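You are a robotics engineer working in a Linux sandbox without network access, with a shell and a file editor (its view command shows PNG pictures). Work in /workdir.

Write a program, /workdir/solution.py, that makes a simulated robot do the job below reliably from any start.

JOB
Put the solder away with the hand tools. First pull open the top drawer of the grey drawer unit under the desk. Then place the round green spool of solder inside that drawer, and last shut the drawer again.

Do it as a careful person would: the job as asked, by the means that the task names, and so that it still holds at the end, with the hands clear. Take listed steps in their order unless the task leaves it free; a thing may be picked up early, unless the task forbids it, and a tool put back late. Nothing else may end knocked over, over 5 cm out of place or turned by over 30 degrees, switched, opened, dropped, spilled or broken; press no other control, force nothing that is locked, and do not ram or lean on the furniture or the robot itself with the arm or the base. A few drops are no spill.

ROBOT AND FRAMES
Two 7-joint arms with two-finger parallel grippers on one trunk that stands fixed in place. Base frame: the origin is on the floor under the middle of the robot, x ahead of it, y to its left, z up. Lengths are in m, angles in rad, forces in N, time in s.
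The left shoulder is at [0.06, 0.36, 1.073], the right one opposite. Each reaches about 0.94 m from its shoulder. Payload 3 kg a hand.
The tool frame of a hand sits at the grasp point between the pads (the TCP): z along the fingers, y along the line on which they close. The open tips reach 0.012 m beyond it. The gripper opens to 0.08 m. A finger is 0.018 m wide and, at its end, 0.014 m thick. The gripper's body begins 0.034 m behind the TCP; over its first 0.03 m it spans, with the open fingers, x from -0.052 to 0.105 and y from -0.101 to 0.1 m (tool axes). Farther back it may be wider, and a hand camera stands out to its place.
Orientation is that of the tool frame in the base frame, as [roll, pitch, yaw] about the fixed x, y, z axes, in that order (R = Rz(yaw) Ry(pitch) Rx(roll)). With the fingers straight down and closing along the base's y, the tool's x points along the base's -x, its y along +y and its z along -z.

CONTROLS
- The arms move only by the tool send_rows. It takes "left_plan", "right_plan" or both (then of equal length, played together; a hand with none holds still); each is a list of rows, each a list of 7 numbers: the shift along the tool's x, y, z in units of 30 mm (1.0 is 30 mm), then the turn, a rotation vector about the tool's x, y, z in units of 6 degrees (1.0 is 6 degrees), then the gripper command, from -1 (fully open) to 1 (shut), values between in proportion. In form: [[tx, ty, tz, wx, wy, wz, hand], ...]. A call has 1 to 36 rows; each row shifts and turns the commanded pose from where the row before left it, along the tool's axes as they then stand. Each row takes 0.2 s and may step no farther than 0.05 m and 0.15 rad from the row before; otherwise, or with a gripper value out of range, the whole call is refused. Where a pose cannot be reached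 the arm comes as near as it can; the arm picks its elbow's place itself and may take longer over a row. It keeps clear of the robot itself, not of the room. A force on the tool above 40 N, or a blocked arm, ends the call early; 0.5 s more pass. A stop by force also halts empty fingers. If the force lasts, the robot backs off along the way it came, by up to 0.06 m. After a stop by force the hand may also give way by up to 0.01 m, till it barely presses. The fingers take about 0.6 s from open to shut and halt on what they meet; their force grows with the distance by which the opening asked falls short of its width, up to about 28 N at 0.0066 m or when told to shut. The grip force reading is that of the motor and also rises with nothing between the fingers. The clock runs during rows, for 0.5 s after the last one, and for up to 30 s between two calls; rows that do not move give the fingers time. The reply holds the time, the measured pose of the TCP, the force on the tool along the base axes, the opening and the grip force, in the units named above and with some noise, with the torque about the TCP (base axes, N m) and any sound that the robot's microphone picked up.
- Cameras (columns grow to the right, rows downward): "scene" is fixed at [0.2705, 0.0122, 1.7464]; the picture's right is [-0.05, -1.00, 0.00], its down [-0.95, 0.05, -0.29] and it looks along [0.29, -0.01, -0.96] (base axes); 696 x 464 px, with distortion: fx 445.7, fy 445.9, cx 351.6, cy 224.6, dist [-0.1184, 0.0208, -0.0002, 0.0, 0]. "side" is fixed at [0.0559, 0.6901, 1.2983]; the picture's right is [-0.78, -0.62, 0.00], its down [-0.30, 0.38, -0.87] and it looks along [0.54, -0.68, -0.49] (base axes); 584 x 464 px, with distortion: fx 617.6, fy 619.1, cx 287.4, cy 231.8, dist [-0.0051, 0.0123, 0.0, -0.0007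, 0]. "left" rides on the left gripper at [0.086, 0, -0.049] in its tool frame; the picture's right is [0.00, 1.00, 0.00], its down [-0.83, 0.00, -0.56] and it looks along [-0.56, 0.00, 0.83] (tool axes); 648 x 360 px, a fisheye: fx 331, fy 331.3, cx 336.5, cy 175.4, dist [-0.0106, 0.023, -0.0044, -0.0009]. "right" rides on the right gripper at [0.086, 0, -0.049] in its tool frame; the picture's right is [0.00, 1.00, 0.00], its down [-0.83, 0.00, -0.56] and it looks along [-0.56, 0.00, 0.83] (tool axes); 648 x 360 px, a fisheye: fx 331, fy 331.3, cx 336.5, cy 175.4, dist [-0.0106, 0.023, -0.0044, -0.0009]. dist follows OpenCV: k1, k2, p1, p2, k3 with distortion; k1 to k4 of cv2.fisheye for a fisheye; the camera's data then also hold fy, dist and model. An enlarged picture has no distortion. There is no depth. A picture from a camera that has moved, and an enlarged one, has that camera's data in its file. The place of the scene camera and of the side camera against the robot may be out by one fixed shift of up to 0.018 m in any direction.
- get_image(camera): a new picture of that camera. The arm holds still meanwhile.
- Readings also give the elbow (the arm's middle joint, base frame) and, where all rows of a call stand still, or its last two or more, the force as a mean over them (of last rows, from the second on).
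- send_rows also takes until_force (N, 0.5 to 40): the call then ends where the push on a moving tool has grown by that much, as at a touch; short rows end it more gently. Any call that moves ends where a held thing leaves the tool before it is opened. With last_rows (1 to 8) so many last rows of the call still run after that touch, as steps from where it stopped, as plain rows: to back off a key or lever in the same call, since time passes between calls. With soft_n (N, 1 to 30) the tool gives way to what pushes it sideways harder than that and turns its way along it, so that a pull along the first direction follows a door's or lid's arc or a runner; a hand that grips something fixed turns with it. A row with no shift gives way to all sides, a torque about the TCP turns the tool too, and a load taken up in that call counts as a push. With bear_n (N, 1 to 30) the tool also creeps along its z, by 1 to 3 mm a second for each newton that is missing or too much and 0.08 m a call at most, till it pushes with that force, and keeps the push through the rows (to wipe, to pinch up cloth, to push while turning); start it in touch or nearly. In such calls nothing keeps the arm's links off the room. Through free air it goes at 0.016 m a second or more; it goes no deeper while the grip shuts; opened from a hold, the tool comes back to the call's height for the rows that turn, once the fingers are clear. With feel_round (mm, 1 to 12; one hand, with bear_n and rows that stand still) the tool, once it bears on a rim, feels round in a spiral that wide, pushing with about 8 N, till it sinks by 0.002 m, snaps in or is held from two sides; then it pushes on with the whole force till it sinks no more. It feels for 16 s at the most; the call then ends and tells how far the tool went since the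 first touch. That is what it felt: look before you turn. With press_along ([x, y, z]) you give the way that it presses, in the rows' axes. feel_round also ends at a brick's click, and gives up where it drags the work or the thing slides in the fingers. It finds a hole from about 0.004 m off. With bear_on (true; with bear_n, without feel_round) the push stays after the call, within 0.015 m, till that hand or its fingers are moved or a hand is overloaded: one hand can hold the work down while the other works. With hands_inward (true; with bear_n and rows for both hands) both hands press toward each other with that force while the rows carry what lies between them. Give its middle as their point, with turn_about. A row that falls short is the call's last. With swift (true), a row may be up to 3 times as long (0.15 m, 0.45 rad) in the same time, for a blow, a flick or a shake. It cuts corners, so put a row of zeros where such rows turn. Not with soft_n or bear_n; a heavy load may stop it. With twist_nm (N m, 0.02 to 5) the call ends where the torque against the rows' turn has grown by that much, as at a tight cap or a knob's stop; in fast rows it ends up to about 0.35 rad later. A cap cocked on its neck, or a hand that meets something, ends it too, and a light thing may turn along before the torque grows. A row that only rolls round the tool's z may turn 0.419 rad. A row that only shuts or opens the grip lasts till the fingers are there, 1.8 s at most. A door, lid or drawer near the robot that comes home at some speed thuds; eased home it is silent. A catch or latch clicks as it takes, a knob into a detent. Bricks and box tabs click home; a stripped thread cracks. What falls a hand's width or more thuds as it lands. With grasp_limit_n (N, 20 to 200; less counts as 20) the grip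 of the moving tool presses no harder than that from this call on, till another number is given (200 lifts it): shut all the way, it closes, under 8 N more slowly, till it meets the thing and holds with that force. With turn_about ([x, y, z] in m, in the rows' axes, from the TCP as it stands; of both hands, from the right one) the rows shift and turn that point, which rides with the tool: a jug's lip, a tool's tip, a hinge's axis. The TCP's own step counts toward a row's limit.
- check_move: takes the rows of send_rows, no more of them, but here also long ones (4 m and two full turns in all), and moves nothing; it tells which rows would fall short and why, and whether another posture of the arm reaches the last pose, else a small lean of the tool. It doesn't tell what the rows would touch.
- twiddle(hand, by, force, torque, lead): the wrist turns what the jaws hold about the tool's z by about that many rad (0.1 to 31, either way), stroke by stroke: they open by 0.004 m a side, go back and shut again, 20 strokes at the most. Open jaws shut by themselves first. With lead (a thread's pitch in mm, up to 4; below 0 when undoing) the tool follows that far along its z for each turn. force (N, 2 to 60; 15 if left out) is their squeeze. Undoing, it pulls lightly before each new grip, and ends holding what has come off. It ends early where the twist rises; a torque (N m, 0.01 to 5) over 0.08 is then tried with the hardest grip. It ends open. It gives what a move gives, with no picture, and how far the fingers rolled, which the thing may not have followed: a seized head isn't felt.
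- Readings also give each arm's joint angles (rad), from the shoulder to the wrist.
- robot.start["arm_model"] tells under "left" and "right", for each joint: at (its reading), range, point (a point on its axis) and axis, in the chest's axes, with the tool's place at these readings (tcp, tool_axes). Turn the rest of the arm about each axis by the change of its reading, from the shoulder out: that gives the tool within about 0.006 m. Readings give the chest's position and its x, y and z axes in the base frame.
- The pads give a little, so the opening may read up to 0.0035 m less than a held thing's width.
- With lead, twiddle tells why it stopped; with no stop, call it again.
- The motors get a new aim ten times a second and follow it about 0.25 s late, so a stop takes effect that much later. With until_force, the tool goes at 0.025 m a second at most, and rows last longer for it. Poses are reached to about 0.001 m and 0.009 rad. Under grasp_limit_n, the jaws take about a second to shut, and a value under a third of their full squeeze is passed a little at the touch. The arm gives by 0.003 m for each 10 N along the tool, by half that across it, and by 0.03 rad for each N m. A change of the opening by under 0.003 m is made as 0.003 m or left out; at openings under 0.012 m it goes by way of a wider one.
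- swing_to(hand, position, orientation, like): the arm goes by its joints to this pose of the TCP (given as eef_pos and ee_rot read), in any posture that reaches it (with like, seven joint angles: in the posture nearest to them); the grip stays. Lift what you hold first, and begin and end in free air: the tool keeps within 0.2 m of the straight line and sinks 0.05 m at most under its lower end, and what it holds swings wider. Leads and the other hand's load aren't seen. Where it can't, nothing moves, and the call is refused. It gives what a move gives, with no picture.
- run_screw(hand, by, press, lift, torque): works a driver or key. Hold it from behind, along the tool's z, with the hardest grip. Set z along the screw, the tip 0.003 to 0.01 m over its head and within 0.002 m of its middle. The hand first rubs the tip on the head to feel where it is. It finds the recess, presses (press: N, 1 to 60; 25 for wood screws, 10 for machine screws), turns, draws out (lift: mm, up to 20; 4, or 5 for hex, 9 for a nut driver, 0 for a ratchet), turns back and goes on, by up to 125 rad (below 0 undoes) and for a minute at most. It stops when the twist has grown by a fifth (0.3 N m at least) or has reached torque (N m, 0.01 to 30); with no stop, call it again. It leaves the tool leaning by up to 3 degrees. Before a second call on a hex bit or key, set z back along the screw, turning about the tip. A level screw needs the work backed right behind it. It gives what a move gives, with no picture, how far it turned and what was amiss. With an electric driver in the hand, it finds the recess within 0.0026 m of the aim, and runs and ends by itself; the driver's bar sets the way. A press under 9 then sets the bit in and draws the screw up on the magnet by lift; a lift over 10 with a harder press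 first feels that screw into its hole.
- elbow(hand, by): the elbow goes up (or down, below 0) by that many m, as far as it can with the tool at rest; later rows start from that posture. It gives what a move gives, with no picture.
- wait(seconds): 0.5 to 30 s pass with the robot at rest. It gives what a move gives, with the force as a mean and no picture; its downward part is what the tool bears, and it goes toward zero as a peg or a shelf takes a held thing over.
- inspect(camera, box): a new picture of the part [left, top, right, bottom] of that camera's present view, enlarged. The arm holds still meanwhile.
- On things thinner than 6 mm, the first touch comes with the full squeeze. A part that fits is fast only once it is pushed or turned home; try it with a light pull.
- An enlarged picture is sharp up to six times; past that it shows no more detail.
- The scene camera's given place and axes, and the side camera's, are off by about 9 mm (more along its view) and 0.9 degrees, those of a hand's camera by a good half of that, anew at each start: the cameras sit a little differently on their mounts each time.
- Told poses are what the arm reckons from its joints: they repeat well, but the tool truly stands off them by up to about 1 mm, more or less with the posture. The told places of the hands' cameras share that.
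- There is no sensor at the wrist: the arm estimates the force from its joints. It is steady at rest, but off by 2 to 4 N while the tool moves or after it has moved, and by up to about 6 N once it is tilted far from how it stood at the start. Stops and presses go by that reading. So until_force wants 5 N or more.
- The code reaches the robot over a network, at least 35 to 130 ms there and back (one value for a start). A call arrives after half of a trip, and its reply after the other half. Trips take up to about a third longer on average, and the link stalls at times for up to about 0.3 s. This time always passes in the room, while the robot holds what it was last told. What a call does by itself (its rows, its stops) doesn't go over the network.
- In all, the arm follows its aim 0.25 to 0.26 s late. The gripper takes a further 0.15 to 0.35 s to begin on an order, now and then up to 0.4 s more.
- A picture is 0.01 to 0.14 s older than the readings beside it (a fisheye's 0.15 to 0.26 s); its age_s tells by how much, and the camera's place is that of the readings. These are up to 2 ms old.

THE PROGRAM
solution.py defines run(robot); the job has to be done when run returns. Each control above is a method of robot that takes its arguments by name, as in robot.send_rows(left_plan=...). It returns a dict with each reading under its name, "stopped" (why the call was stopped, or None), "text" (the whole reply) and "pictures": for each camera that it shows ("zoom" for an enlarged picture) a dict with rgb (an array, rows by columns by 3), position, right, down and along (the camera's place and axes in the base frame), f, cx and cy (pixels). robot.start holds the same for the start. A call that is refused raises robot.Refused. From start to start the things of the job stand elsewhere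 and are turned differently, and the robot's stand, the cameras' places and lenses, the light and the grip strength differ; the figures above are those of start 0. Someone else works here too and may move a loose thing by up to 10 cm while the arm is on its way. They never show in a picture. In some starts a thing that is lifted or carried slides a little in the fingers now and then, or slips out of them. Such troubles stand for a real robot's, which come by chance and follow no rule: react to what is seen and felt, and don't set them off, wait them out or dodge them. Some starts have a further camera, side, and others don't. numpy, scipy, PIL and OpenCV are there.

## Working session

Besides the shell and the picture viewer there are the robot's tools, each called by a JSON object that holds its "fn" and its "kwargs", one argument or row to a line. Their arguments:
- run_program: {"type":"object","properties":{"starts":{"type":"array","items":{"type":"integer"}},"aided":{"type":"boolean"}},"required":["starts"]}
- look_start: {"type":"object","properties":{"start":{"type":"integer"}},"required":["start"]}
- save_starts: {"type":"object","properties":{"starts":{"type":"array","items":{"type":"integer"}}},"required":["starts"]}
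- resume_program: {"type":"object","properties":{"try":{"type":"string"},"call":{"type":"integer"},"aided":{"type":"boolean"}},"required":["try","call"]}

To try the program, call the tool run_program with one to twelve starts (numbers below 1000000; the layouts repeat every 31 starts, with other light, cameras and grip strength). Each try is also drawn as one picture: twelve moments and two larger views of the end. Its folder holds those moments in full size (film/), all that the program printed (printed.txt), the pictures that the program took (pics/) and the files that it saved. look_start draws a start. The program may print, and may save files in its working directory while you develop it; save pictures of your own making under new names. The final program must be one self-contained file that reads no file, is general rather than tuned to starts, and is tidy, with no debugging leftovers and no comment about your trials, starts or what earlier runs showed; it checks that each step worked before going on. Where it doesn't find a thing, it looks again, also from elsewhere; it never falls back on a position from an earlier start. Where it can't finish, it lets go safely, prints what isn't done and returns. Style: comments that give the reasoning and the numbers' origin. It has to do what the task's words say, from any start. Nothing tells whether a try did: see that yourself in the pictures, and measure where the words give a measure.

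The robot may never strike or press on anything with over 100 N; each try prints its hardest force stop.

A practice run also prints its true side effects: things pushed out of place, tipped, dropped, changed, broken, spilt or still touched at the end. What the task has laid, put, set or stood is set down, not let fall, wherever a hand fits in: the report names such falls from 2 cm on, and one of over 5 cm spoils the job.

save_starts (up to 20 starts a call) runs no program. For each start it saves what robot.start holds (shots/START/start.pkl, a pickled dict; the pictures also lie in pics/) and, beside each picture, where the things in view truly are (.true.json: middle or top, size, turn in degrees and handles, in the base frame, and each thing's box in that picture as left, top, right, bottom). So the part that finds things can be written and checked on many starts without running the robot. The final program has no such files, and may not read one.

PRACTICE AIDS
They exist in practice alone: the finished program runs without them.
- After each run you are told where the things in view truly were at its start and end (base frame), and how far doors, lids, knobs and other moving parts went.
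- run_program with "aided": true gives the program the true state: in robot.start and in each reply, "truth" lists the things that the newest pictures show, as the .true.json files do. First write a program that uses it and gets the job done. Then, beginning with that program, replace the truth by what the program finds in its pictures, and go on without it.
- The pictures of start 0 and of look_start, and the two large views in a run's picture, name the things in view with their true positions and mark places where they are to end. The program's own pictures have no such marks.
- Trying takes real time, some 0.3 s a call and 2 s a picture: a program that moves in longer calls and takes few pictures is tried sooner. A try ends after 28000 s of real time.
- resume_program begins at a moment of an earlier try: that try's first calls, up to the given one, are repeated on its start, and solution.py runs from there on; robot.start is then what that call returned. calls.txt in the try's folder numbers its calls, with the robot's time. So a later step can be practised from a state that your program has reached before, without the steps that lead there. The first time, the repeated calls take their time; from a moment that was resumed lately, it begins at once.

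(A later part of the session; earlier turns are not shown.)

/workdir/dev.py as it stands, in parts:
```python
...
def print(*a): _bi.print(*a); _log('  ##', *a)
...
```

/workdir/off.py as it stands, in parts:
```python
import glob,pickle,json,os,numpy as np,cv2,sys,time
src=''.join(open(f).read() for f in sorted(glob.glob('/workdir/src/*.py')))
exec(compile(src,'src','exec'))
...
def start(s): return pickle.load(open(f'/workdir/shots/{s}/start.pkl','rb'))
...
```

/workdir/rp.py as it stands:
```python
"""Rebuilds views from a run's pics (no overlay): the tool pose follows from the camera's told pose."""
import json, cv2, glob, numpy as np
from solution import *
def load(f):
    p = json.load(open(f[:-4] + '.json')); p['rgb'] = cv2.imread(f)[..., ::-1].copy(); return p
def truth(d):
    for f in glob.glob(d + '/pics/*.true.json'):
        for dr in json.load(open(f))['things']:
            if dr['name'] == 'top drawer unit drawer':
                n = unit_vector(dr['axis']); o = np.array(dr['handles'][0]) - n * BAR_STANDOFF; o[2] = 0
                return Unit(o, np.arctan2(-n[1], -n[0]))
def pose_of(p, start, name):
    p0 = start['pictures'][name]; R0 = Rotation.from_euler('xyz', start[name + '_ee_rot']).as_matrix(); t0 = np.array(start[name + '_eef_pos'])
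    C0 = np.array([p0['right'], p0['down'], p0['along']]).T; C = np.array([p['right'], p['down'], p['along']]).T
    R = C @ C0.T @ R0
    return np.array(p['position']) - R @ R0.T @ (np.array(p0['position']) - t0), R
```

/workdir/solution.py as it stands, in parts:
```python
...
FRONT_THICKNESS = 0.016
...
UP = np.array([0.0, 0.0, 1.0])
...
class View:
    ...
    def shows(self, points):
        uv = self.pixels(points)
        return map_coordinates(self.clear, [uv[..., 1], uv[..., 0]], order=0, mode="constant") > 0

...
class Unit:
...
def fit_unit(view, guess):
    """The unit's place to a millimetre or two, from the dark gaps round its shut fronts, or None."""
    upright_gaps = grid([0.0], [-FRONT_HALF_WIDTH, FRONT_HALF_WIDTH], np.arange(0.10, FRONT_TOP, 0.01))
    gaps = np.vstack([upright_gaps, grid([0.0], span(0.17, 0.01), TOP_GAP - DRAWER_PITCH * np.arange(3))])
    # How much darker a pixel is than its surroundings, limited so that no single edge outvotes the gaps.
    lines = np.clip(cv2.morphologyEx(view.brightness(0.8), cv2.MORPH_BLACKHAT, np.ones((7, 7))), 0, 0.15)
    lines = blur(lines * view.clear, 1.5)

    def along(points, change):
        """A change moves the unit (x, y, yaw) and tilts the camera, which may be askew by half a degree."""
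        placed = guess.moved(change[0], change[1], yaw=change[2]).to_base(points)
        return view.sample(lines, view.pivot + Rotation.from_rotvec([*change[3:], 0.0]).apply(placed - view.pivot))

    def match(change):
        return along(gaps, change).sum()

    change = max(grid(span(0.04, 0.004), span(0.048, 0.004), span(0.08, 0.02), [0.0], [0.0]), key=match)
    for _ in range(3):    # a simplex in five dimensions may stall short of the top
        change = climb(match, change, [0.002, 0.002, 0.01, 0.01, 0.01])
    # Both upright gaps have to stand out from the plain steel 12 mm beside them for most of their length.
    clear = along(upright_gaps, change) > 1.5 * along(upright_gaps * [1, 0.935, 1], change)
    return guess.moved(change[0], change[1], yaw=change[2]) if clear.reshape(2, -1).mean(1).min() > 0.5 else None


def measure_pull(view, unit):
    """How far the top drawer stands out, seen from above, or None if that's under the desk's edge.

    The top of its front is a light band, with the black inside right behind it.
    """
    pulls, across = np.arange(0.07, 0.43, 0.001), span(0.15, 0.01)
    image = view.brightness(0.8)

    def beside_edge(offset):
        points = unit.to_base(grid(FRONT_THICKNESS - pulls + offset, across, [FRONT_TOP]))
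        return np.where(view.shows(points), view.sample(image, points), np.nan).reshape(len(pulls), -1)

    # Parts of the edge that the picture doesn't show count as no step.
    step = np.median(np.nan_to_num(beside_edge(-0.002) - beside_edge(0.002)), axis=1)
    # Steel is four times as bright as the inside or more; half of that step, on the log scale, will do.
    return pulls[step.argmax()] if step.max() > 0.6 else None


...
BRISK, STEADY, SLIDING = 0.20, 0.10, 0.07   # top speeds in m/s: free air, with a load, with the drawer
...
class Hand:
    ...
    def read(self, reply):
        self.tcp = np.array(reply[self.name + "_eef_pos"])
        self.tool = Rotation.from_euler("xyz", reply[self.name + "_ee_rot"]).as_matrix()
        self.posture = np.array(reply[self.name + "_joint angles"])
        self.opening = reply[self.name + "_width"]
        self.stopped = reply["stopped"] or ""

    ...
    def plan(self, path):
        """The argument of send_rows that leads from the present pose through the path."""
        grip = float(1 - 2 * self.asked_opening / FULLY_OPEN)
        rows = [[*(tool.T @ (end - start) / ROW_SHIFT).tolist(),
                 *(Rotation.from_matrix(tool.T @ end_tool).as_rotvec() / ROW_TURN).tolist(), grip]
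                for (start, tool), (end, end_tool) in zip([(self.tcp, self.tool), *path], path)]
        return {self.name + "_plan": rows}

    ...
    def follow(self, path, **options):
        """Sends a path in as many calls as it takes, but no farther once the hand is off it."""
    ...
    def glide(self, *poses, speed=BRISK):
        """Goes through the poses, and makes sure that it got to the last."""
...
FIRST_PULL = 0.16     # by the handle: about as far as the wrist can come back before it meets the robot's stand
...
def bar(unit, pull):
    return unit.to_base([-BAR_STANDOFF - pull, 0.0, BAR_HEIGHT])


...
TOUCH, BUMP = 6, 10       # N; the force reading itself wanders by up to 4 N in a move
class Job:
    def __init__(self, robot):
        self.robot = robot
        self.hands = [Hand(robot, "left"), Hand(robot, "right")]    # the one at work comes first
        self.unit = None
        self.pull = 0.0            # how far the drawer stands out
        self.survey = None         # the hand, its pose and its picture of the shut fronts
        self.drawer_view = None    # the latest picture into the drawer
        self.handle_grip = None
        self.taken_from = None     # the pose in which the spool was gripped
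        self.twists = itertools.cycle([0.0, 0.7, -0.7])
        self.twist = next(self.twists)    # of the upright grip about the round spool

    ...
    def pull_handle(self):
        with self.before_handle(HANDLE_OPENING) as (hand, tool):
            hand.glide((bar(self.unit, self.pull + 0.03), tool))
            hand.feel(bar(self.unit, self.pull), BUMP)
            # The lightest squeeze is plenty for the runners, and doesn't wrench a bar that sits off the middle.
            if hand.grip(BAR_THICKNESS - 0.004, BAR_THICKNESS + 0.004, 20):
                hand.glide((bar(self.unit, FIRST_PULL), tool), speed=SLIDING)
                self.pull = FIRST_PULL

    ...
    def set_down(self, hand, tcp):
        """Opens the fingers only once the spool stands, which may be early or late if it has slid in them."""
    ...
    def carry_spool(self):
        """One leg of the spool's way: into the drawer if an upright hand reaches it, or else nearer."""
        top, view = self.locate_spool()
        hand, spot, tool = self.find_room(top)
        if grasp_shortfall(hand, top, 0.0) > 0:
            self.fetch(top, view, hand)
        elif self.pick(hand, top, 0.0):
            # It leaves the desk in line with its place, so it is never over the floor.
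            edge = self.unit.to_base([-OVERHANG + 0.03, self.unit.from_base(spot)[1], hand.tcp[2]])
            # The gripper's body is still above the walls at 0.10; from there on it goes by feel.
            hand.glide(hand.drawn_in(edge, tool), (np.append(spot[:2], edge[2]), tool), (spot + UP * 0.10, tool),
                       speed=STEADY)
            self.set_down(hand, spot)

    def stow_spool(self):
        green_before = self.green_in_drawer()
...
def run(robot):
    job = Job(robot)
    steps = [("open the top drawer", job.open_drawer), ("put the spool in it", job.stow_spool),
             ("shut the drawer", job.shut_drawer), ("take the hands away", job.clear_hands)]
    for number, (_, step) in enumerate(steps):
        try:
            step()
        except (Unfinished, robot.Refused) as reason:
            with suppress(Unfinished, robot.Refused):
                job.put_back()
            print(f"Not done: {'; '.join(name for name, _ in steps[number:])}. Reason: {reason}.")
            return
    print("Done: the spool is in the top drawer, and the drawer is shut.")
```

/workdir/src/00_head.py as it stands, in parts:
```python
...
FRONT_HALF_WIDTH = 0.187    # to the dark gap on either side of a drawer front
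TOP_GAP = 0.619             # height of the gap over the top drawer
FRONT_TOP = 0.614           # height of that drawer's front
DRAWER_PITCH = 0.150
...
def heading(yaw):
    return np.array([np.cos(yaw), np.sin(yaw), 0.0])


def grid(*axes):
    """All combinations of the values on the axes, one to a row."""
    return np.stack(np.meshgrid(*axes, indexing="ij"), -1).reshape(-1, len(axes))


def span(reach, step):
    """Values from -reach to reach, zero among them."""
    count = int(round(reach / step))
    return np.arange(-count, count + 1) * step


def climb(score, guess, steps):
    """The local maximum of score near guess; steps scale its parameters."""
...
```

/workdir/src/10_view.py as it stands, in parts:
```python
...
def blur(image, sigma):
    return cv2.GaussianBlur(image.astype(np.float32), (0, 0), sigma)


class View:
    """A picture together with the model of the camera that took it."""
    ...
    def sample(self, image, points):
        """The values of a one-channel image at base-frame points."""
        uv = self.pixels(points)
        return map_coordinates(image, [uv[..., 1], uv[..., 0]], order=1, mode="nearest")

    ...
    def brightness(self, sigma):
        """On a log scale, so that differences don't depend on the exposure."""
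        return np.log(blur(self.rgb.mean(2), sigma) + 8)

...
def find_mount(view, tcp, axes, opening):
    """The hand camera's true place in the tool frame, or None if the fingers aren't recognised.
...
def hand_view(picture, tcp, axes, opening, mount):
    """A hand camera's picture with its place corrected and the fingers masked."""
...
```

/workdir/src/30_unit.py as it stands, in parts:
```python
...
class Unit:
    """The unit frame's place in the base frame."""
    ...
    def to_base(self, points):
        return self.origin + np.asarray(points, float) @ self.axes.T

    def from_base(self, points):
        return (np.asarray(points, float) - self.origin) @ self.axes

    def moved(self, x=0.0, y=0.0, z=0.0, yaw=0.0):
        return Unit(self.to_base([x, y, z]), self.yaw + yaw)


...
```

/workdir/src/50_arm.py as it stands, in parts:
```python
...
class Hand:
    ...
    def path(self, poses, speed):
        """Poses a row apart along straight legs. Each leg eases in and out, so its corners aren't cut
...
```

View /workdir/v/f7018.png

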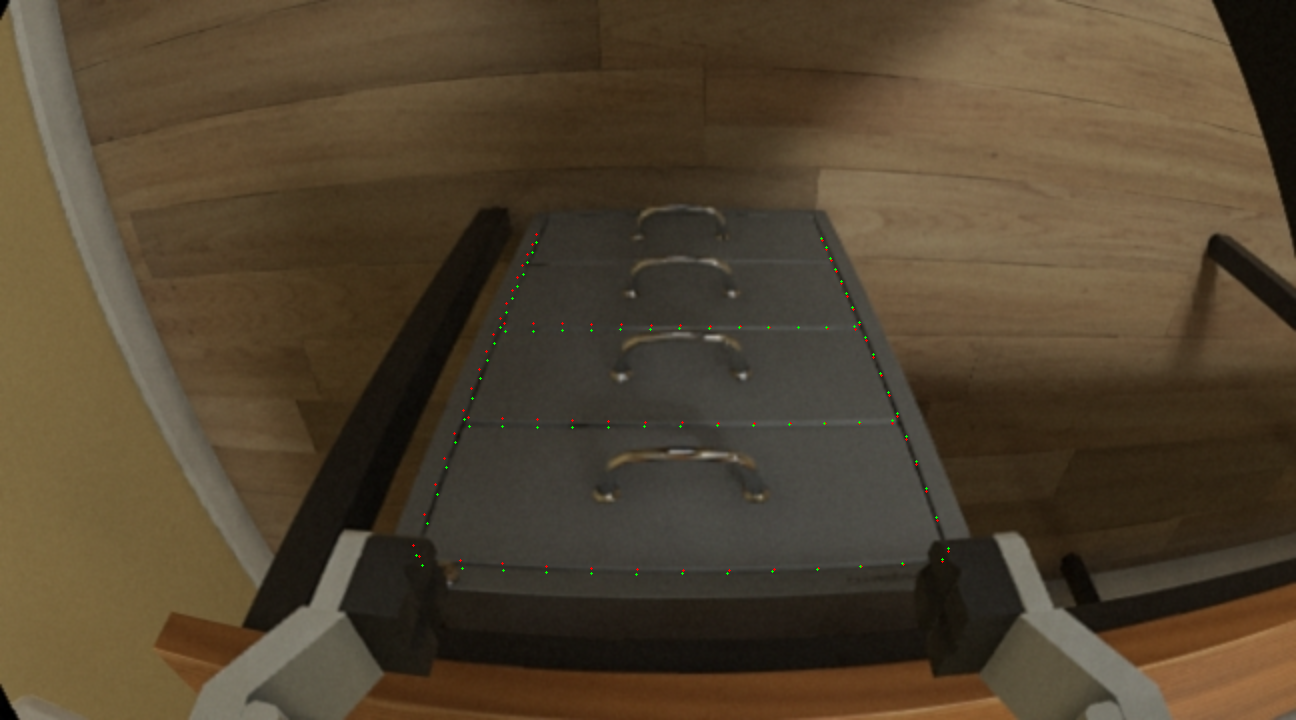

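```bash
cd /workdir && cat > t24.py <<'EOF'
import pickle, os, re
from rp import *
np.set_printoptions(precision=4, suppress=True)
told = []
for d in sorted(glob.glob('shots/*'))[:30]:
    st = pickle.load(open(d + '/start.pkl', 'rb'))
    for n in ('left', 'right'):
        p0 = st['pictures'][n]; R0 = Rotation.from_euler('xyz', st[n + '_ee_rot']).as_matrix()
        told.append([*R0.T @ (np.array(p0['position']) - st[n + '_eef_pos']), *R0.T @ np.array(p0['along']), *R0.T @ np.array(p0['right'])])
print(np.mean(told, 0), np.std(told, 0))
ref = pickle.load(open('shots/0/start.pkl', 'rb'))
cases, seen = [], set()
for d in sorted(glob.glob('runs/*_start*'), reverse=True):
    s = int(d.split('start')[1])
    if s in seen or int(d[5:8]) < 14 or not os.path.exists(d + '/calls.txt'): continue
    fs = sorted(glob.glob(d + '/pics/*.png'))
    if len(fs) < 7: continue
    fs = [f for f in fs if not os.path.basename(f).startswith('000')]
    if int(os.path.basename(fs[0])[:3]) > 8: continue
    tr = truth(f'shots/{s % 31}')
    for f in fs[:5]:
        name = 'left' if 'left' in f else 'right'
        p = load(f); tcp, R = pose_of(p, ref, name)
        if np.linalg.norm(tr.from_base(tcp) - [-0.27, 0, 0.83]) < 0.06: break
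    else: print('skip', d); continue
    p0 = load(f'{d}/pics/000_{name}.png'); t0, R0 = pose_of(p0, ref, name)
    mount = find_mount(View(p0), t0, R0, 0.08)
    if mount is None: mount = find_mount(View(p), tcp, R, 0.08); print('no first mount', d)
    yaw = np.arctan2(-R[1, 0], -R[0, 0]); o = tcp + 0.27 * heading(yaw); o[2] = 0
    seen.add(s); cases.append((s, d, name, p, tcp, R, mount, Unit(o, yaw), tr))
pickle.dump(cases, open('survey_cases.pkl', 'wb')); print(len(cases))
EOF
time python t24.py
```

```text
[ 0.086   0.0002 -0.0493 -0.5622  0.      0.827  -0.0001  1.     -0.0001] [0.001  0.001  0.0008 0.0009 0.0012 0.0006 0.0012 0.     0.001 ]
163
real	1m20.117s
user	1m0.482s
sys	0m6.375s
```

```bash
cd /workdir && cat > t25.py <<'EOF'
import pickle, sys
from rp import *
cases = pickle.load(open('survey_cases.pkl', 'rb'))
def fit(view, guess, mode):
    upright_gaps = grid([0.0], [-FRONT_HALF_WIDTH, FRONT_HALF_WIDTH], np.arange(0.10, FRONT_TOP, 0.01))
    level_gaps = grid([0.0], span(0.17, 0.01), TOP_GAP - DRAWER_PITCH * np.arange(3))
    b = view.brightness(0.8)
    dark, lit = (blur(np.clip(cv2.morphologyEx(b, k, np.ones((7, 7))), 0, 0.15) * view.clear, 1.5) for k in (cv2.MORPH_BLACKHAT, cv2.MORPH_TOPHAT))
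    def along(image, points, change):
        placed = guess.moved(change[0], change[1], yaw=change[2]).to_base(points)
        return view.sample(image, view.pivot + Rotation.from_rotvec([*change[3:], 0.0]).apply(placed - view.pivot))
    def match(change):
        m = along(dark, upright_gaps, change).sum() + along(dark, level_gaps, change).sum()
        if mode == 'sum': m += along(lit, level_gaps - [0, 0, 0.005], change).sum()
        return m
    change = max(grid(span(0.04, 0.004), span(0.048, 0.004), span(0.08, 0.02), [0.0], [0.0]), key=match)
    for _ in range(3): change = climb(match, change, [0.002, 0.002, 0.01, 0.01, 0.01])
    return guess.moved(change[0], change[1], yaw=change[2]), change
mode = sys.argv[1]; E = []
for s, d, name, p, tcp, R, mount, g, tr in cases:
    v = hand_view(p, tcp, R, 0.08, mount); u, c = fit(v, g, mode)
    E.append([s, *(tr.from_base(u.origin)[:2] * 1000), np.degrees(u.yaw - tr.yaw), *np.degrees(c[3:])])
E = np.array(E); np.save(f'fit_{mode}.npy', E); np.set_printoptions(precision=1, suppress=True)
print(mode, 'mean', E[:, 1:].mean(0), 'sd', E[:, 1:].std(0), 'max', np.abs(E[:, 1:]).max(0))
print(E[np.argsort(-np.abs(E[:, 3]))[:8]]); print(E[np.argsort(-np.abs(E[:, 1]))[:5]])
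EOF
(time python t25.py old > o1.txt) 2>&1 | grep real & python t25.py sum > o2.txt; wait; cat o1.txt o2.txt
```

```text
real	1m51.445s
old mean [ 1.  -0.1 -0.3 -0.1 -0.1] sd [1.5 2.1 0.4 0.3 0.3] max [4.8 6.3 2.2 0.8 1. ]
[[7018.    -3.8    0.7   -2.2    0.7   -0.2]
 [ 132.     0.1   -5.4   -1.6   -0.3    0.1]
 [ 973.    -1.3   -1.6   -1.2   -0.5   -0.8]
 [7029.    -2.3    1.5   -1.2    0.3   -0.8]
 [7030.     0.3   -1.2   -1.    -0.2    0.5]
 [7017.    -1.3   -1.4   -1.    -0.1   -0.8]
 [ 134.     2.6   -3.5   -0.9   -0.3    0.2]
 [ 318.     2.5   -5.1   -0.9    0.1    0.3]]
[[ 631.     4.8    2.3   -0.1   -0.3    0.3]
 [7021.     4.5    2.8    0.1   -0.4    0.1]
 [ 604.     4.3   -3.9   -0.6   -0.6    0.2]
 [ 506.     4.2   -2.    -0.7   -0.2    0.1]
 [7024.     3.8   -2.9   -0.2   -0.1    0.1]]
sum mean [ 1.  -0.1 -0.2 -0.1 -0.1] sd [1.6 2.1 0.4 0.3 0.3] max [4.4 6.5 1.5 0.9 0.9]
[[ 132.     0.4   -5.7   -1.5   -0.3    0.2]
 [7018.    -1.7    0.1   -1.3    0.4   -0. ]
 [ 973.    -1.4   -1.4   -1.2   -0.5   -0.8]
 [7030.     0.4   -1.1   -1.    -0.2    0.5]
 [ 318.     4.    -5.1   -0.9    0.1    0.5]
 [ 167.     0.1   -0.7   -0.9    0.2   -0.4]
 [ 155.     1.3   -4.7   -0.9   -0.3   -0. ]
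 [ 225.     1.8   -2.4   -0.8   -0.4   -0.3]]
[[ 604.     4.4   -3.9   -0.7   -0.6    0.2]
 [7021.     4.4    2.7    0.2   -0.4    0.1]
 [ 143.     4.4   -4.2   -0.7    0.3    0.1]
 [7011.    -4.3   -0.7   -0.4   -0.4   -0.8]
 [ 506.     4.3   -2.    -0.7   -0.2    0.1]]
```

```bash
cd /workdir && cp final_v3.py solution.py && cat >> solution.py <<'EOF'


def run(robot):
    np.set_printoptions(precision=4, suppress=True, linewidth=200)
    class H(Hand):
        def __init__(s, robot, name):
            s.robot, s.name = robot, name
            s.chain = None
            s.asked_opening = 0.0; s.held = 0.0116
            s.read(robot.start)
    h = H(robot, "left")
    u = Unit([0, 0, 0], np.radians(45 - 2.2))
    t0, R0 = h.tcp.copy(), h.tool.copy()
    goal = t0 - 0.16 * heading(u.yaw); goal[2] = 0.546
    r = robot.send_rows(**h.plan(h.path([(goal, R0)], SLIDING)), soft_n=10)
    h.read(r)
    print(r["time"], h.tcp, h.tcp - goal, Rotation.from_matrix(R0.T @ h.tool).as_rotvec(), r["left_force"], r["left_wrist_torque"], r["left_width"], r["stopped"])
    print(r["text"].split("\n")[-3:])
    r = robot.wait(seconds=0.5); print(r["left_force"])
EOF
```

```text
(no output)
```

{"fn": "resume_program", "kwargs": {
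  "try": "runs/045_start7018",
  "call": 11
}}

```text
start 7018: the program ran to its end; ended at 33 s after 2 calls; force stops 0; side effects: unit drawer4 is still touched; picture: runs/052_start7018/film.png
truly, at the start (base frame, m): top drawer unit drawer middle [0.661, 0.548, 0.523], slid to 0.0 (shut 0.0, open 0.415); solder spool middle [0.807, 0.334, 0.763], turned -22.0 degrees; flight pack middle [0.637, 0.757, 0.768], turned 139.0 degrees; flight pack middle [0.774, 0.583, 0.768], turned -31.0 degrees; blue pack minus lead middle [0.564, 0.809, 0.761]
truly, at the end (base frame, m): top drawer unit drawer middle [0.547, 0.434, 0.523], slid to 0.1618 (shut 0.0, open 0.415); solder spool middle [0.807, 0.334, 0.763], turned -22.0 degrees; top drawer unit drawer inside top [0.615, 0.501, 0.482], turned -45.0 degrees; nut driver middle [0.466, 0.395, 0.498], turned -45.0 degrees; cross screwdriver middle [0.498, 0.441, 0.498], turned -45.0 degrees; pliers middle [0.546, 0.503, 0.49], turned -45.0 degrees; insulating tape middle [0.671, 0.388, 0.492], turned -45.0 degrees; hex key middle [0.657, 0.516, 0.485], turned -45.0 degrees; hex key middle [0.572, 0.6, 0.485], turned -45.0 degrees; insulating tape middle [0.745, 0.456, 0.492], turned -45.0 degrees; second drawer unit drawer middle [0.661, 0.548, 0.374], slid to 0.0 (shut 0.0, open 0.415); marker pen middle [0.629, 0.629, 0.492], turned -45.0 degrees
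truly, parts that move: top drawer unit drawer slides from 0 (shut) to 415 (open) mm: 0 at the start, 0 to 161.8 on the way, 161.8 at the end; second drawer unit drawer slides from 0 (shut) to 415 (open) mm: 0 at the start, 0 to 0 on the way, 0 at the end; third drawer unit drawer slides from 0 (shut) to 415 (open) mm: 0 at the start, 0 to 0 on the way, 0 at the end
32.3 [0.4127 0.3032 0.5496] [ 0.0031 -0.0056  0.0036] [-0.0297 -0.012   0.0177] [7.4, -1.9, 2.8] [0.22, 0.26, -0.58] 0.0116 None
["left joints allow a turn about the tool's z of: [1.92, -3.491]", 'chest position: [-0.0, 0.0001, 1.0732]', 'chest axes: [[1.0, 0.0, -0.0001], [0.0, 1.0, 0.0], [0.0001, 0.0, 1.0]]']
[7.0, -2.4, 3.8]
```

```bash
cd /workdir && python - <<'EOF'
import glob
def sub(old, new):
    fs = [f for f in glob.glob('src/*.py') if old in open(f).read()]
    assert len(fs) == 1, old
    s = open(fs[0]).read(); assert s.count(old) == 1
    open(fs[0], 'w').write(s.replace(old, new))
sub('''    """The unit's place to a millimetre or two, from the dark gaps round its shut fronts, or None."""
''', '''    """The unit's place to a few millimetres and a degree or so, from the gaps round its shut fronts, or None."""
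''')
sub('''    gaps = np.vstack([upright_gaps, grid([0.0], span(0.17, 0.01), TOP_GAP - DRAWER_PITCH * np.arange(3))])
    # How much darker a pixel is than its surroundings, limited so that no single edge outvotes the gaps.
    lines = np.clip(cv2.morphologyEx(view.brightness(0.8), cv2.MORPH_BLACKHAT, np.ones((7, 7))), 0, 0.15)
    lines = blur(lines * view.clear, 1.5)

    def along(points, change):
''', '''    level_gaps = grid([0.0], span(0.17, 0.01), TOP_GAP - DRAWER_PITCH * np.arange(3))
    gaps = np.vstack([upright_gaps, level_gaps])
    # Where light falls into a level gap, the top edge of the front below it shows instead, as a bright line.
    edges = level_gaps - UP * (TOP_GAP - FRONT_TOP)

    def lines(kind):
        """How much a pixel differs from its surroundings, limited so that no single edge outvotes the gaps."""
        return blur(np.clip(cv2.morphologyEx(view.brightness(0.8), kind, np.ones((7, 7))), 0, 0.15) * view.clear, 1.5)

    dark, bright = lines(cv2.MORPH_BLACKHAT), lines(cv2.MORPH_TOPHAT)

    def along(image, points, change):
''')
sub('return view.sample(lines, view.pivot', 'return view.sample(image, view.pivot')
sub('        return along(gaps, change).sum()\n', '        return along(dark, gaps, change).sum() + along(bright, edges, change).sum()\n')
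sub('clear = along(upright_gaps, change) > 1.5 * along(upright_gaps * [1, 0.935, 1], change)',
    'clear = along(dark, upright_gaps, change) > 1.5 * along(dark, upright_gaps * [1, 0.935, 1], change)')
sub('''    # Parts of the edge that the picture doesn't show count as no step.
    step = np.median(np.nan_to_num(beside_edge(-0.002) - beside_edge(0.002)), axis=1)
''', '''    # The narrow step places the edge; the wide one still takes it in when it lies 2 degrees askew.
    # Parts of the edge that the picture doesn't show count as no step.
    step = np.mean([np.median(np.nan_to_num(beside_edge(-reach) - beside_edge(reach)), axis=1)
                    for reach in (0.002, 0.006)], axis=0)
''')
sub('''                hand.glide((bar(self.unit, FIRST_PULL), tool), speed=SLIDING)
''', '''                # The hand gives way sideways, so it follows the runners even if their way was seen a little wrong.
                hand.follow(hand.path([(bar(self.unit, FIRST_PULL), tool)], SLIDING), soft_n=BUMP)
''')
EOF
cat src/*.py > solution.py; awk 'length>120' solution.py
cat > t26.py <<'EOF'
import pickle, os, sys
from rp import *
cases = pickle.load(open('survey_cases.pkl', 'rb')); ref = pickle.load(open('shots/0/start.pkl', 'rb'))
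pulls, across = np.arange(0.07, 0.43, 0.001), span(0.15, 0.01)
rows = []
for s, d, name0, p, tcp, R, mount, g, tr in cases:
    for f in sorted(glob.glob(d + f'/pics/*_{name0}.png'))[1:]:
        p = json.load(open(f[:-4] + '.json')); tcp, R = pose_of(p, ref, name0); q = tr.from_base(tcp)
        if not (abs(q[1]) < 0.03 and -0.33 < q[0] < -0.07 and 0.77 < q[2] < 0.84): continue
        view = hand_view(load(f), tcp, R, 0.08, mount); image = view.brightness(0.8); row = [s, int(os.path.basename(f)[:3]), q[0], q[2]]
        for dyaw in (0, 0.035, -0.035):
            un = tr.moved(yaw=dyaw)
            def be(o):
                pts = un.to_base(grid(FRONT_THICKNESS - pulls + o, across, [FRONT_TOP])); return np.where(view.shows(pts), view.sample(image, pts), np.nan).reshape(len(pulls), -1)
            st = {w: np.median(np.nan_to_num(be(-w) - be(w)), axis=1) for w in (0.002, 0.006)}
            for step in (st[0.002], (st[0.002] + st[0.006]) / 2):
                k = step.argmax(); row += [pulls[k], step[k], step[np.abs(pulls - pulls[k]) > 0.02].max()]
        rows.append(row)
np.save('pulls.npy', rows); print(len(rows))
EOF
time python t26.py; python - <<'EOF'
import numpy as np
np.set_printoptions(precision=3, suppress=True, linewidth=220)
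R = np.load('pulls.npy'); shut = (np.abs(R[:,2] + 0.27) < 0.03) & (R[:,3] > 0.82) & (R[:,0] != 7018)
for k, n in enumerate(['old 0', 'new 0', 'old +2', 'new +2', 'old -2', 'new -2']):
    A = R[:, 4 + 3*k: 7 + 3*k]; o = A[~shut]; dd = (o[:,0] - R[~shut, 4]) * 1000
    print(n, 'open: peak min', o[:,1].min().round(2), 'n<0.6', (o[:,1] < .6).sum(), 'of', len(o), 'min ratio', (o[:,1]/o[:,2]).min().round(2), 'shift', dd.min().round(), dd.max().round(), dd.mean().round(1), '| shut max', A[shut,1].max().round(2))
o = R[~shut]; print(o[np.argsort(o[:,8]/o[:,9])[:6], :10])
EOF
```

```text
1086
old 0 open: peak min 0.12 n<0.6 3 of 730 min ratio 1.39 shift 0.0 0.0 0.0 | shut max 0.44
new 0 open: peak min 0.08 n<0.6 3 of 730 min ratio 1.06 shift -18.0 51.0 0.1 | shut max 0.21
old +2 open: peak min 0.06 n<0.6 463 of 730 min ratio 1.02 shift -264.0 4.0 0.1 | shut max 0.14
new +2 open: peak min 0.07 n<0.6 9 of 730 min ratio 1.12 shift -18.0 54.0 1.2 | shut max 0.18
old -2 open: peak min 0.07 n<0.6 375 of 730 min ratio 1.01 shift -265.0 44.0 -0.3 | shut max 0.23
new -2 open: peak min 0.08 n<0.6 3 of 730 min ratio 1.08 shift -19.0 48.0 0.9 | shut max 0.16
[[7018.       4.      -0.271    0.83     0.285    0.122    0.044    0.336    0.079    0.074]
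 [ 482.       4.      -0.234    0.83     0.258    0.129    0.092    0.24     0.142    0.127]
 [ 482.     123.      -0.234    0.829    0.258    0.155    0.109    0.24     0.142    0.109]
 [ 489.      39.      -0.3      0.779    0.37     1.242    0.278    0.371    1.339    0.432]
 [ 489.      60.      -0.3      0.779    0.37     1.321    0.283    0.371    1.4      0.442]
 [ 126.     104.      -0.299    0.78     0.37     1.246    0.239    0.37     1.301    0.406]]
real	1m12.033s
user	0m45.741s
sys	0m1.439s
```

```bash
cd /workdir && python - <<'EOF'
import glob
def sub(old, new):
    fs = [f for f in glob.glob('src/*.py') if old in open(f).read()]
    assert len(fs) == 1, old
    s = open(fs[0]).read(); assert s.count(old) == 1
    open(fs[0], 'w').write(s.replace(old, new))
sub('''        self.taken_from = None     # the pose in which the spool was gripped
''', '''        self.taken_from = None     # the pose in which the spool was gripped
        self.spool_placed = False  # set down in the drawer, as against fallen into it
''')
sub('''            self.set_down(hand, spot)
''', '''            self.set_down(hand, spot)
            self.spool_placed = True
''')
sub('''    print("Done: the spool is in the top drawer, and the drawer is shut.")
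''', '''    if job.spool_placed:
        print("Done: the spool is in the top drawer, and the drawer is shut.")
    else:
        print("Not done: set the spool down. It slipped and fell into the top drawer, which is now shut.")
''')
EOF
cat src/*.py > solution.py; awk 'length>120' solution.py; python -m py_compile solution.py; diff final_v3.py solution.py; cp solution.py final_v4.py
```

```text
338c338
<     """The unit's place to a millimetre or two, from the dark gaps round its shut fronts, or None."""
---
>     """The unit's place to a few millimetres and a degree or so, from the gaps round its shut fronts, or None."""
340,343c340,347
<     gaps = np.vstack([upright_gaps, grid([0.0], span(0.17, 0.01), TOP_GAP - DRAWER_PITCH * np.arange(3))])
<     # How much darker a pixel is than its surroundings, limited so that no single edge outvotes the gaps.
<     lines = np.clip(cv2.morphologyEx(view.brightness(0.8), cv2.MORPH_BLACKHAT, np.ones((7, 7))), 0, 0.15)
<     lines = blur(lines * view.clear, 1.5)
---
>     level_gaps = grid([0.0], span(0.17, 0.01), TOP_GAP - DRAWER_PITCH * np.arange(3))
>     gaps = np.vstack([upright_gaps, level_gaps])
>     # Where light falls into a level gap, the top edge of the front below it shows instead, as a bright line.
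>     edges = level_gaps - UP * (TOP_GAP - FRONT_TOP)
> 
>     def lines(kind):
>         """How much a pixel differs from its surroundings, limited so that no single edge outvotes the gaps."""
>         return blur(np.clip(cv2.morphologyEx(view.brightness(0.8), kind, np.ones((7, 7))), 0, 0.15) * view.clear, 1.5)
345c349,351
<     def along(points, change):
---
>     dark, bright = lines(cv2.MORPH_BLACKHAT), lines(cv2.MORPH_TOPHAT)
> 
>     def along(image, points, change):
348c354
<         return view.sample(lines, view.pivot + Rotation.from_rotvec([*change[3:], 0.0]).apply(placed - view.pivot))
---
>         return view.sample(image, view.pivot + Rotation.from_rotvec([*change[3:], 0.0]).apply(placed - view.pivot))
351c357
<         return along(gaps, change).sum()
---
>         return along(dark, gaps, change).sum() + along(bright, edges, change).sum()
357c363
<     clear = along(upright_gaps, change) > 1.5 * along(upright_gaps * [1, 0.935, 1], change)
---
>     clear = along(dark, upright_gaps, change) > 1.5 * along(dark, upright_gaps * [1, 0.935, 1], change)
372a379
>     # The narrow step places the edge; the wide one still takes it in when it lies 2 degrees askew.
374c381,382
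<     step = np.median(np.nan_to_num(beside_edge(-0.002) - beside_edge(0.002)), axis=1)
---
>     step = np.mean([np.median(np.nan_to_num(beside_edge(-reach) - beside_edge(reach)), axis=1)
>                     for reach in (0.002, 0.006)], axis=0)
831a840
>         self.spool_placed = False  # set down in the drawer, as against fallen into it
944c953,954
<                 hand.glide((bar(self.unit, FIRST_PULL), tool), speed=SLIDING)
---
>                 # The hand gives way sideways, so it follows the runners even if their way was seen a little wrong.
>                 hand.follow(hand.path([(bar(self.unit, FIRST_PULL), tool)], SLIDING), soft_n=BUMP)
1127a1138
>             self.spool_placed = True
1157c1168,1171
<     print("Done: the spool is in the top drawer, and the drawer is shut.")
---
>     if job.spool_placed:
>         print("Done: the spool is in the top drawer, and the drawer is shut.")
>     else:
>         print("Not done: set the spool down. It slipped and fell into the top drawer, which is now shut.")
```

{"fn": "run_program", "kwargs": {
  "starts": [7018,7007,8000,8001,8002,8003,8004,8005,8006,8007,8008,8009]
}}

```text
start 7018: the program ran to its end; ended at 177 s after 71 calls; force stops 0; side effects: none; picture: runs/053_start7018/film.png
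truly, at the start (base frame, m): top drawer unit drawer middle [0.661, 0.548, 0.523], slid to 0.0 (shut 0.0, open 0.415); solder spool middle [0.807, 0.334, 0.763], turned -22.0 degrees; flight pack middle [0.637, 0.757, 0.768], turned 139.0 degrees; flight pack middle [0.774, 0.583, 0.768], turned -31.0 degrees; blue pack minus lead middle [0.564, 0.809, 0.761]
truly, at the end (base frame, m): top drawer unit drawer middle [0.661, 0.548, 0.523], slid to -0.0 (shut 0.0, open 0.415); solder spool middle [0.707, 0.521, 0.495], turned 14.0 degrees
truly, parts that move: top drawer unit drawer slides from 0 (shut) to 415 (open) mm: 0 at the start, 0 to 373.4 on the way, -0 at the end; second drawer unit drawer slides from 0 (shut) to 415 (open) mm: 0 at the start, 0 to 0 on the way, 0 at the end; third drawer unit drawer slides from 0 (shut) to 415 (open) mm: 0 at the start, 0 to 0 on the way, 0 at the end; thrust stand throttle turns from 0 (shut) to 180 (open) degrees: 0 at the start, 0 to 0 on the way, 0 at the end
Done: the spool is in the top drawer, and the drawer is shut.

start 7007: the program ran to its end; ended at 163 s after 69 calls; force stops 0; side effects: none; picture: runs/053_start7007/film.png
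truly, at the start (base frame, m): top drawer unit drawer middle [0.905, -0.03, 0.523], slid to 0.0 (shut 0.0, open 0.415); solder spool middle [0.753, -0.069, 0.763], turned -121.0 degrees
truly, at the end (base frame, m): top drawer unit drawer middle [0.905, -0.03, 0.523], slid to -0.0 (shut 0.0, open 0.415); solder spool middle [0.92, -0.084, 0.495], turned -159.0 degrees
truly, parts that move: top drawer unit drawer slides from 0 (shut) to 415 (open) mm: 0 at the start, 0 to 371.8 on the way, -0 at the end; second drawer unit drawer slides from 0 (shut) to 415 (open) mm: 0 at the start, 0 to 0 on the way, 0 at the end; third drawer unit drawer slides from 0 (shut) to 415 (open) mm: 0 at the start, 0 to 0 on the way, 0 at the end
Done: the spool is in the top drawer, and the drawer is shut.

start 8000: the program ran to its end; ended at 173 s after 71 calls; force stops 0; side effects: none; picture: runs/053_start8000/film.png
truly, at the start (base frame, m): top drawer unit drawer middle [0.905, 0.02, 0.523], slid to 0.0 (shut 0.0, open 0.415); solder spool middle [0.819, -0.216, 0.763], turned -146.0 degrees
truly, at the end (base frame, m): top drawer unit drawer middle [0.905, 0.02, 0.523], slid to -0.0 (shut 0.0, open 0.415); solder spool middle [0.922, -0.033, 0.495], turned -163.0 degrees
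truly, parts that move: top drawer unit drawer slides from 0 (shut) to 415 (open) mm: 0 at the start, 0 to 372.9 on the way, -0 at the end; second drawer unit drawer slides from 0 (shut) to 415 (open) mm: 0 at the start, 0 to 0 on the way, 0 at the end; third drawer unit drawer slides from 0 (shut) to 415 (open) mm: 0 at the start, 0 to 0 on the way, 0 at the end
Done: the spool is in the top drawer, and the drawer is shut.

start 8001: the program ran to its end; ended at 201 s after 85 calls; force stops 0; side effects: none; picture: runs/053_start8001/film.png
truly, at the start (base frame, m): top drawer unit drawer middle [0.855, 0.02, 0.523], slid to 0.0 (shut 0.0, open 0.415); solder spool middle [0.813, 0.038, 0.763], turned -161.0 degrees; green pack plug middle [0.936, -0.177, 0.754], turned 132.0 degrees
truly, at the end (base frame, m): top drawer unit drawer middle [0.855, 0.02, 0.523], slid to -0.0 (shut 0.0, open 0.415); solder spool middle [0.87, -0.032, 0.495], turned -148.0 degrees
truly, parts that move: top drawer unit drawer slides from 0 (shut) to 415 (open) mm: 0 at the start, 0 to 371.7 on the way, -0 at the end; second drawer unit drawer slides from 0 (shut) to 415 (open) mm: 0 at the start, 0 to 0 on the way, 0 at the end; third drawer unit drawer slides from 0 (shut) to 415 (open) mm: 0 at the start, 0 to 0 on the way, 0 at the end
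Done: the spool is in the top drawer, and the drawer is shut.

start 8002: the program ran to its end; ended at 169 s after 71 calls; force stops 0; side effects: none; picture: runs/053_start8002/film.png
truly, at the start (base frame, m): top drawer unit drawer middle [0.905, 0.02, 0.523], slid to 0.0 (shut 0.0, open 0.415); solder spool middle [0.76, -0.093, 0.763], turned 144.0 degrees; green pack plug middle [0.986, -0.177, 0.754], turned 132.0 degrees
truly, at the end (base frame, m): top drawer unit drawer middle [0.905, 0.02, 0.523], slid to -0.0 (shut 0.0, open 0.415); solder spool middle [0.92, -0.03, 0.495], turned 113.0 degrees
truly, parts that move: top drawer unit drawer slides from 0 (shut) to 415 (open) mm: 0 at the start, 0 to 371.3 on the way, -0 at the end; second drawer unit drawer slides from 0 (shut) to 415 (open) mm: 0 at the start, 0 to 0 on the way, 0 at the end; third drawer unit drawer slides from 0 (shut) to 415 (open) mm: 0 at the start, 0 to 0 on the way, 0 at the end
Done: the spool is in the top drawer, and the drawer is shut.

start 8003: the program ran to its end; ended at 161 s after 69 calls; force stops 0; side effects: none; picture: runs/053_start8003/film.png
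truly, at the start (base frame, m): top drawer unit drawer middle [0.905, -0.03, 0.523], slid to 0.0 (shut 0.0, open 0.415); solder spool middle [0.769, -0.122, 0.763], turned -83.0 degrees; blue pack minus lead middle [1.021, 0.224, 0.761]; blue pack plug middle [1.005, 0.282, 0.754], turned 24.0 degrees; flight pack middle [1.036, 0.135, 0.768], turned 94.0 degrees; blue pack plus lead middle [1.028, 0.226, 0.761]; orange pack plus lead middle [1.008, 0.384, 0.761]
truly, at the end (base frame, m): top drawer unit drawer middle [0.905, -0.03, 0.523], slid to -0.0 (shut 0.0, open 0.415); solder spool middle [0.917, -0.101, 0.495], turned -159.0 degrees
truly, parts that move: top drawer unit drawer slides from 0 (shut) to 415 (open) mm: 0 at the start, 0 to 374 on the way, -0 at the end; second drawer unit drawer slides from 0 (shut) to 415 (open) mm: 0 at the start, 0 to 0 on the way, 0 at the end; third drawer unit drawer slides from 0 (shut) to 415 (open) mm: 0 at the start, 0 to 0 on the way, 0 at the end
Done: the spool is in the top drawer, and the drawer is shut.

start 8004: the program ran to its end; ended at 176 s after 75 calls; force stops 0; side effects: none; picture: runs/053_start8004/film.png
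truly, at the start (base frame, m): top drawer unit drawer middle [0.855, 0.02, 0.523], slid to 0.0 (shut 0.0, open 0.415); solder spool middle [0.78, -0.217, 0.763], turned -41.0 degrees; blue pack plug middle [0.955, 0.332, 0.754], turned 24.0 degrees; blue pack minus lead middle [0.971, 0.274, 0.761]; blue pack plus lead middle [0.978, 0.275, 0.761]; flight pack middle [0.986, 0.185, 0.768], turned 94.0 degrees; orange pack plus lead middle [0.958, 0.434, 0.761]; orange pack minus lead middle [0.965, 0.436, 0.761]; orange pack plug middle [0.991, 0.383, 0.754], turned -139.0 degrees
truly, at the end (base frame, m): top drawer unit drawer middle [0.855, 0.02, 0.523], slid to -0.0 (shut 0.0, open 0.415); solder spool middle [0.869, -0.023, 0.495], turned -57.0 degrees
truly, parts that move: top drawer unit drawer slides from 0 (shut) to 415 (open) mm: 0 at the start, 0 to 373.1 on the way, -0 at the end; second drawer unit drawer slides from 0 (shut) to 415 (open) mm: 0 at the start, 0 to 0 on the way, 0 at the end; third drawer unit drawer slides from 0 (shut) to 415 (open) mm: 0 at the start, 0 to 0 on the way, 0 at the end; thrust stand throttle turns from 0 (shut) to 180 (open) degrees: 0 at the start, 0 to 0 on the way, 0 at the end
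Done: the spool is in the top drawer, and the drawer is shut.

start 8005: the program ran to its end; ended at 198 s after 89 calls; force stops 0; side effects: none; picture: runs/053_start8005/film.png
truly, at the start (base frame, m): top drawer unit drawer middle [0.905, -0.03, 0.523], slid to 0.0 (shut 0.0, open 0.415); solder spool middle [0.82, -0.076, 0.763], turned -134.0 degrees
truly, at the end (base frame, m): top drawer unit drawer middle [0.905, -0.03, 0.523], slid to -0.0 (shut 0.0, open 0.415); solder spool middle [0.921, -0.085, 0.495], turned -166.0 degrees
truly, parts that move: top drawer unit drawer slides from 0 (shut) to 415 (open) mm: 0 at the start, 0 to 370.7 on the way, -0 at the end; second drawer unit drawer slides from 0 (shut) to 415 (open) mm: 0 at the start, 0 to 0 on the way, 0 at the end; third drawer unit drawer slides from 0 (shut) to 415 (open) mm: 0 at the start, 0 to 0 on the way, 0 at the end
Done: the spool is in the top drawer, and the drawer is shut.

start 8006: the program ran to its end; ended at 204 s after 87 calls; force stops 0; side effects: none; picture: runs/053_start8006/film.png
truly, at the start (base frame, m): top drawer unit drawer middle [0.955, -0.08, 0.523], slid to 0.0 (shut 0.0, open 0.415); solder spool middle [0.949, -0.326, 0.763], turned -110.0 degrees
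truly, at the end (base frame, m): top drawer unit drawer middle [0.955, -0.08, 0.523], slid to -0.0 (shut 0.0, open 0.415); solder spool middle [0.967, -0.134, 0.495], turned -124.0 degrees
truly, parts that move: top drawer unit drawer slides from 0 (shut) to 415 (open) mm: 0 at the start, 0 to 372.1 on the way, -0 at the end; second drawer unit drawer slides from 0 (shut) to 415 (open) mm: 0 at the start, 0 to 0 on the way, 0 at the end; third drawer unit drawer slides from 0 (shut) to 415 (open) mm: 0 at the start, 0 to 0 on the way, 0 at the end; thrust stand throttle turns from 0 (shut) to 180 (open) degrees: 0 at the start, 0 to 0 on the way, 0 at the end
Done: the spool is in the top drawer, and the drawer is shut.

start 8007: the program ran to its end; ended at 160 s after 73 calls; force stops 0; side effects: none; picture: runs/053_start8007/film.png
truly, at the start (base frame, m): top drawer unit drawer middle [0.905, -0.08, 0.523], slid to 0.0 (shut 0.0, open 0.415); solder spool middle [0.769, -0.089, 0.763], turned 52.0 degrees
truly, at the end (base frame, m): top drawer unit drawer middle [0.905, -0.08, 0.523], slid to -0.0 (shut 0.0, open 0.415); solder spool middle [0.917, -0.136, 0.495], turned 19.0 degrees
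truly, parts that move: top drawer unit drawer slides from 0 (shut) to 415 (open) mm: 0 at the start, 0 to 371.6 on the way, -0 at the end; second drawer unit drawer slides from 0 (shut) to 415 (open) mm: 0 at the start, 0 to 0 on the way, 0 at the end; third drawer unit drawer slides from 0 (shut) to 415 (open) mm: 0 at the start, 0 to 0 on the way, 0 at the end
Done: the spool is in the top drawer, and the drawer is shut.

start 8008: the program ran to its end; ended at 174 s after 73 calls; force stops 0; side effects: none; picture: runs/053_start8008/film.png
truly, at the start (base frame, m): top drawer unit drawer middle [0.69, -0.661, 0.523], slid to 0.0 (shut 0.0, open 0.415); solder spool middle [0.448, -0.708, 0.763], turned 123.0 degrees
truly, at the end (base frame, m): top drawer unit drawer middle [0.69, -0.661, 0.523], slid to -0.0 (shut 0.0, open 0.415); solder spool middle [0.656, -0.703, 0.495], turned 109.0 degrees
truly, parts that move: top drawer unit drawer slides from 0 (shut) to 415 (open) mm: 0 at the start, 0 to 371.6 on the way, -0 at the end; second drawer unit drawer slides from 0 (shut) to 415 (open) mm: 0 at the start, 0 to 0 on the way, 0 at the end; third drawer unit drawer slides from 0 (shut) to 415 (open) mm: 0 at the start, 0 to 0 on the way, 0 at the end
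Done: the spool is in the top drawer, and the drawer is shut.

start 8009: the program ran to its end; ended at 158 s after 69 calls; force stops 0; side effects: none; picture: runs/053_start8009/film.png
truly, at the start (base frame, m): top drawer unit drawer middle [0.905, -0.03, 0.523], slid to 0.0 (shut 0.0, open 0.415); solder spool middle [0.733, -0.291, 0.763], turned 4.0 degrees
truly, at the end (base frame, m): top drawer unit drawer middle [0.905, -0.03, 0.523], slid to -0.0 (shut 0.0, open 0.415); solder spool middle [0.92, -0.085, 0.495], turned -19.0 degrees
truly, parts that move: top drawer unit drawer slides from 0 (shut) to 415 (open) mm: 0 at the start, 0 to 372.4 on the way, -0 at the end; second drawer unit drawer slides from 0 (shut) to 415 (open) mm: 0 at the start, 0 to 0 on the way, 0 at the end; third drawer unit drawer slides from 0 (shut) to 415 (open) mm: 0 at the start, 0 to 0 on the way, 0 at the end
Done: the spool is in the top drawer, and the drawer is shut.
```

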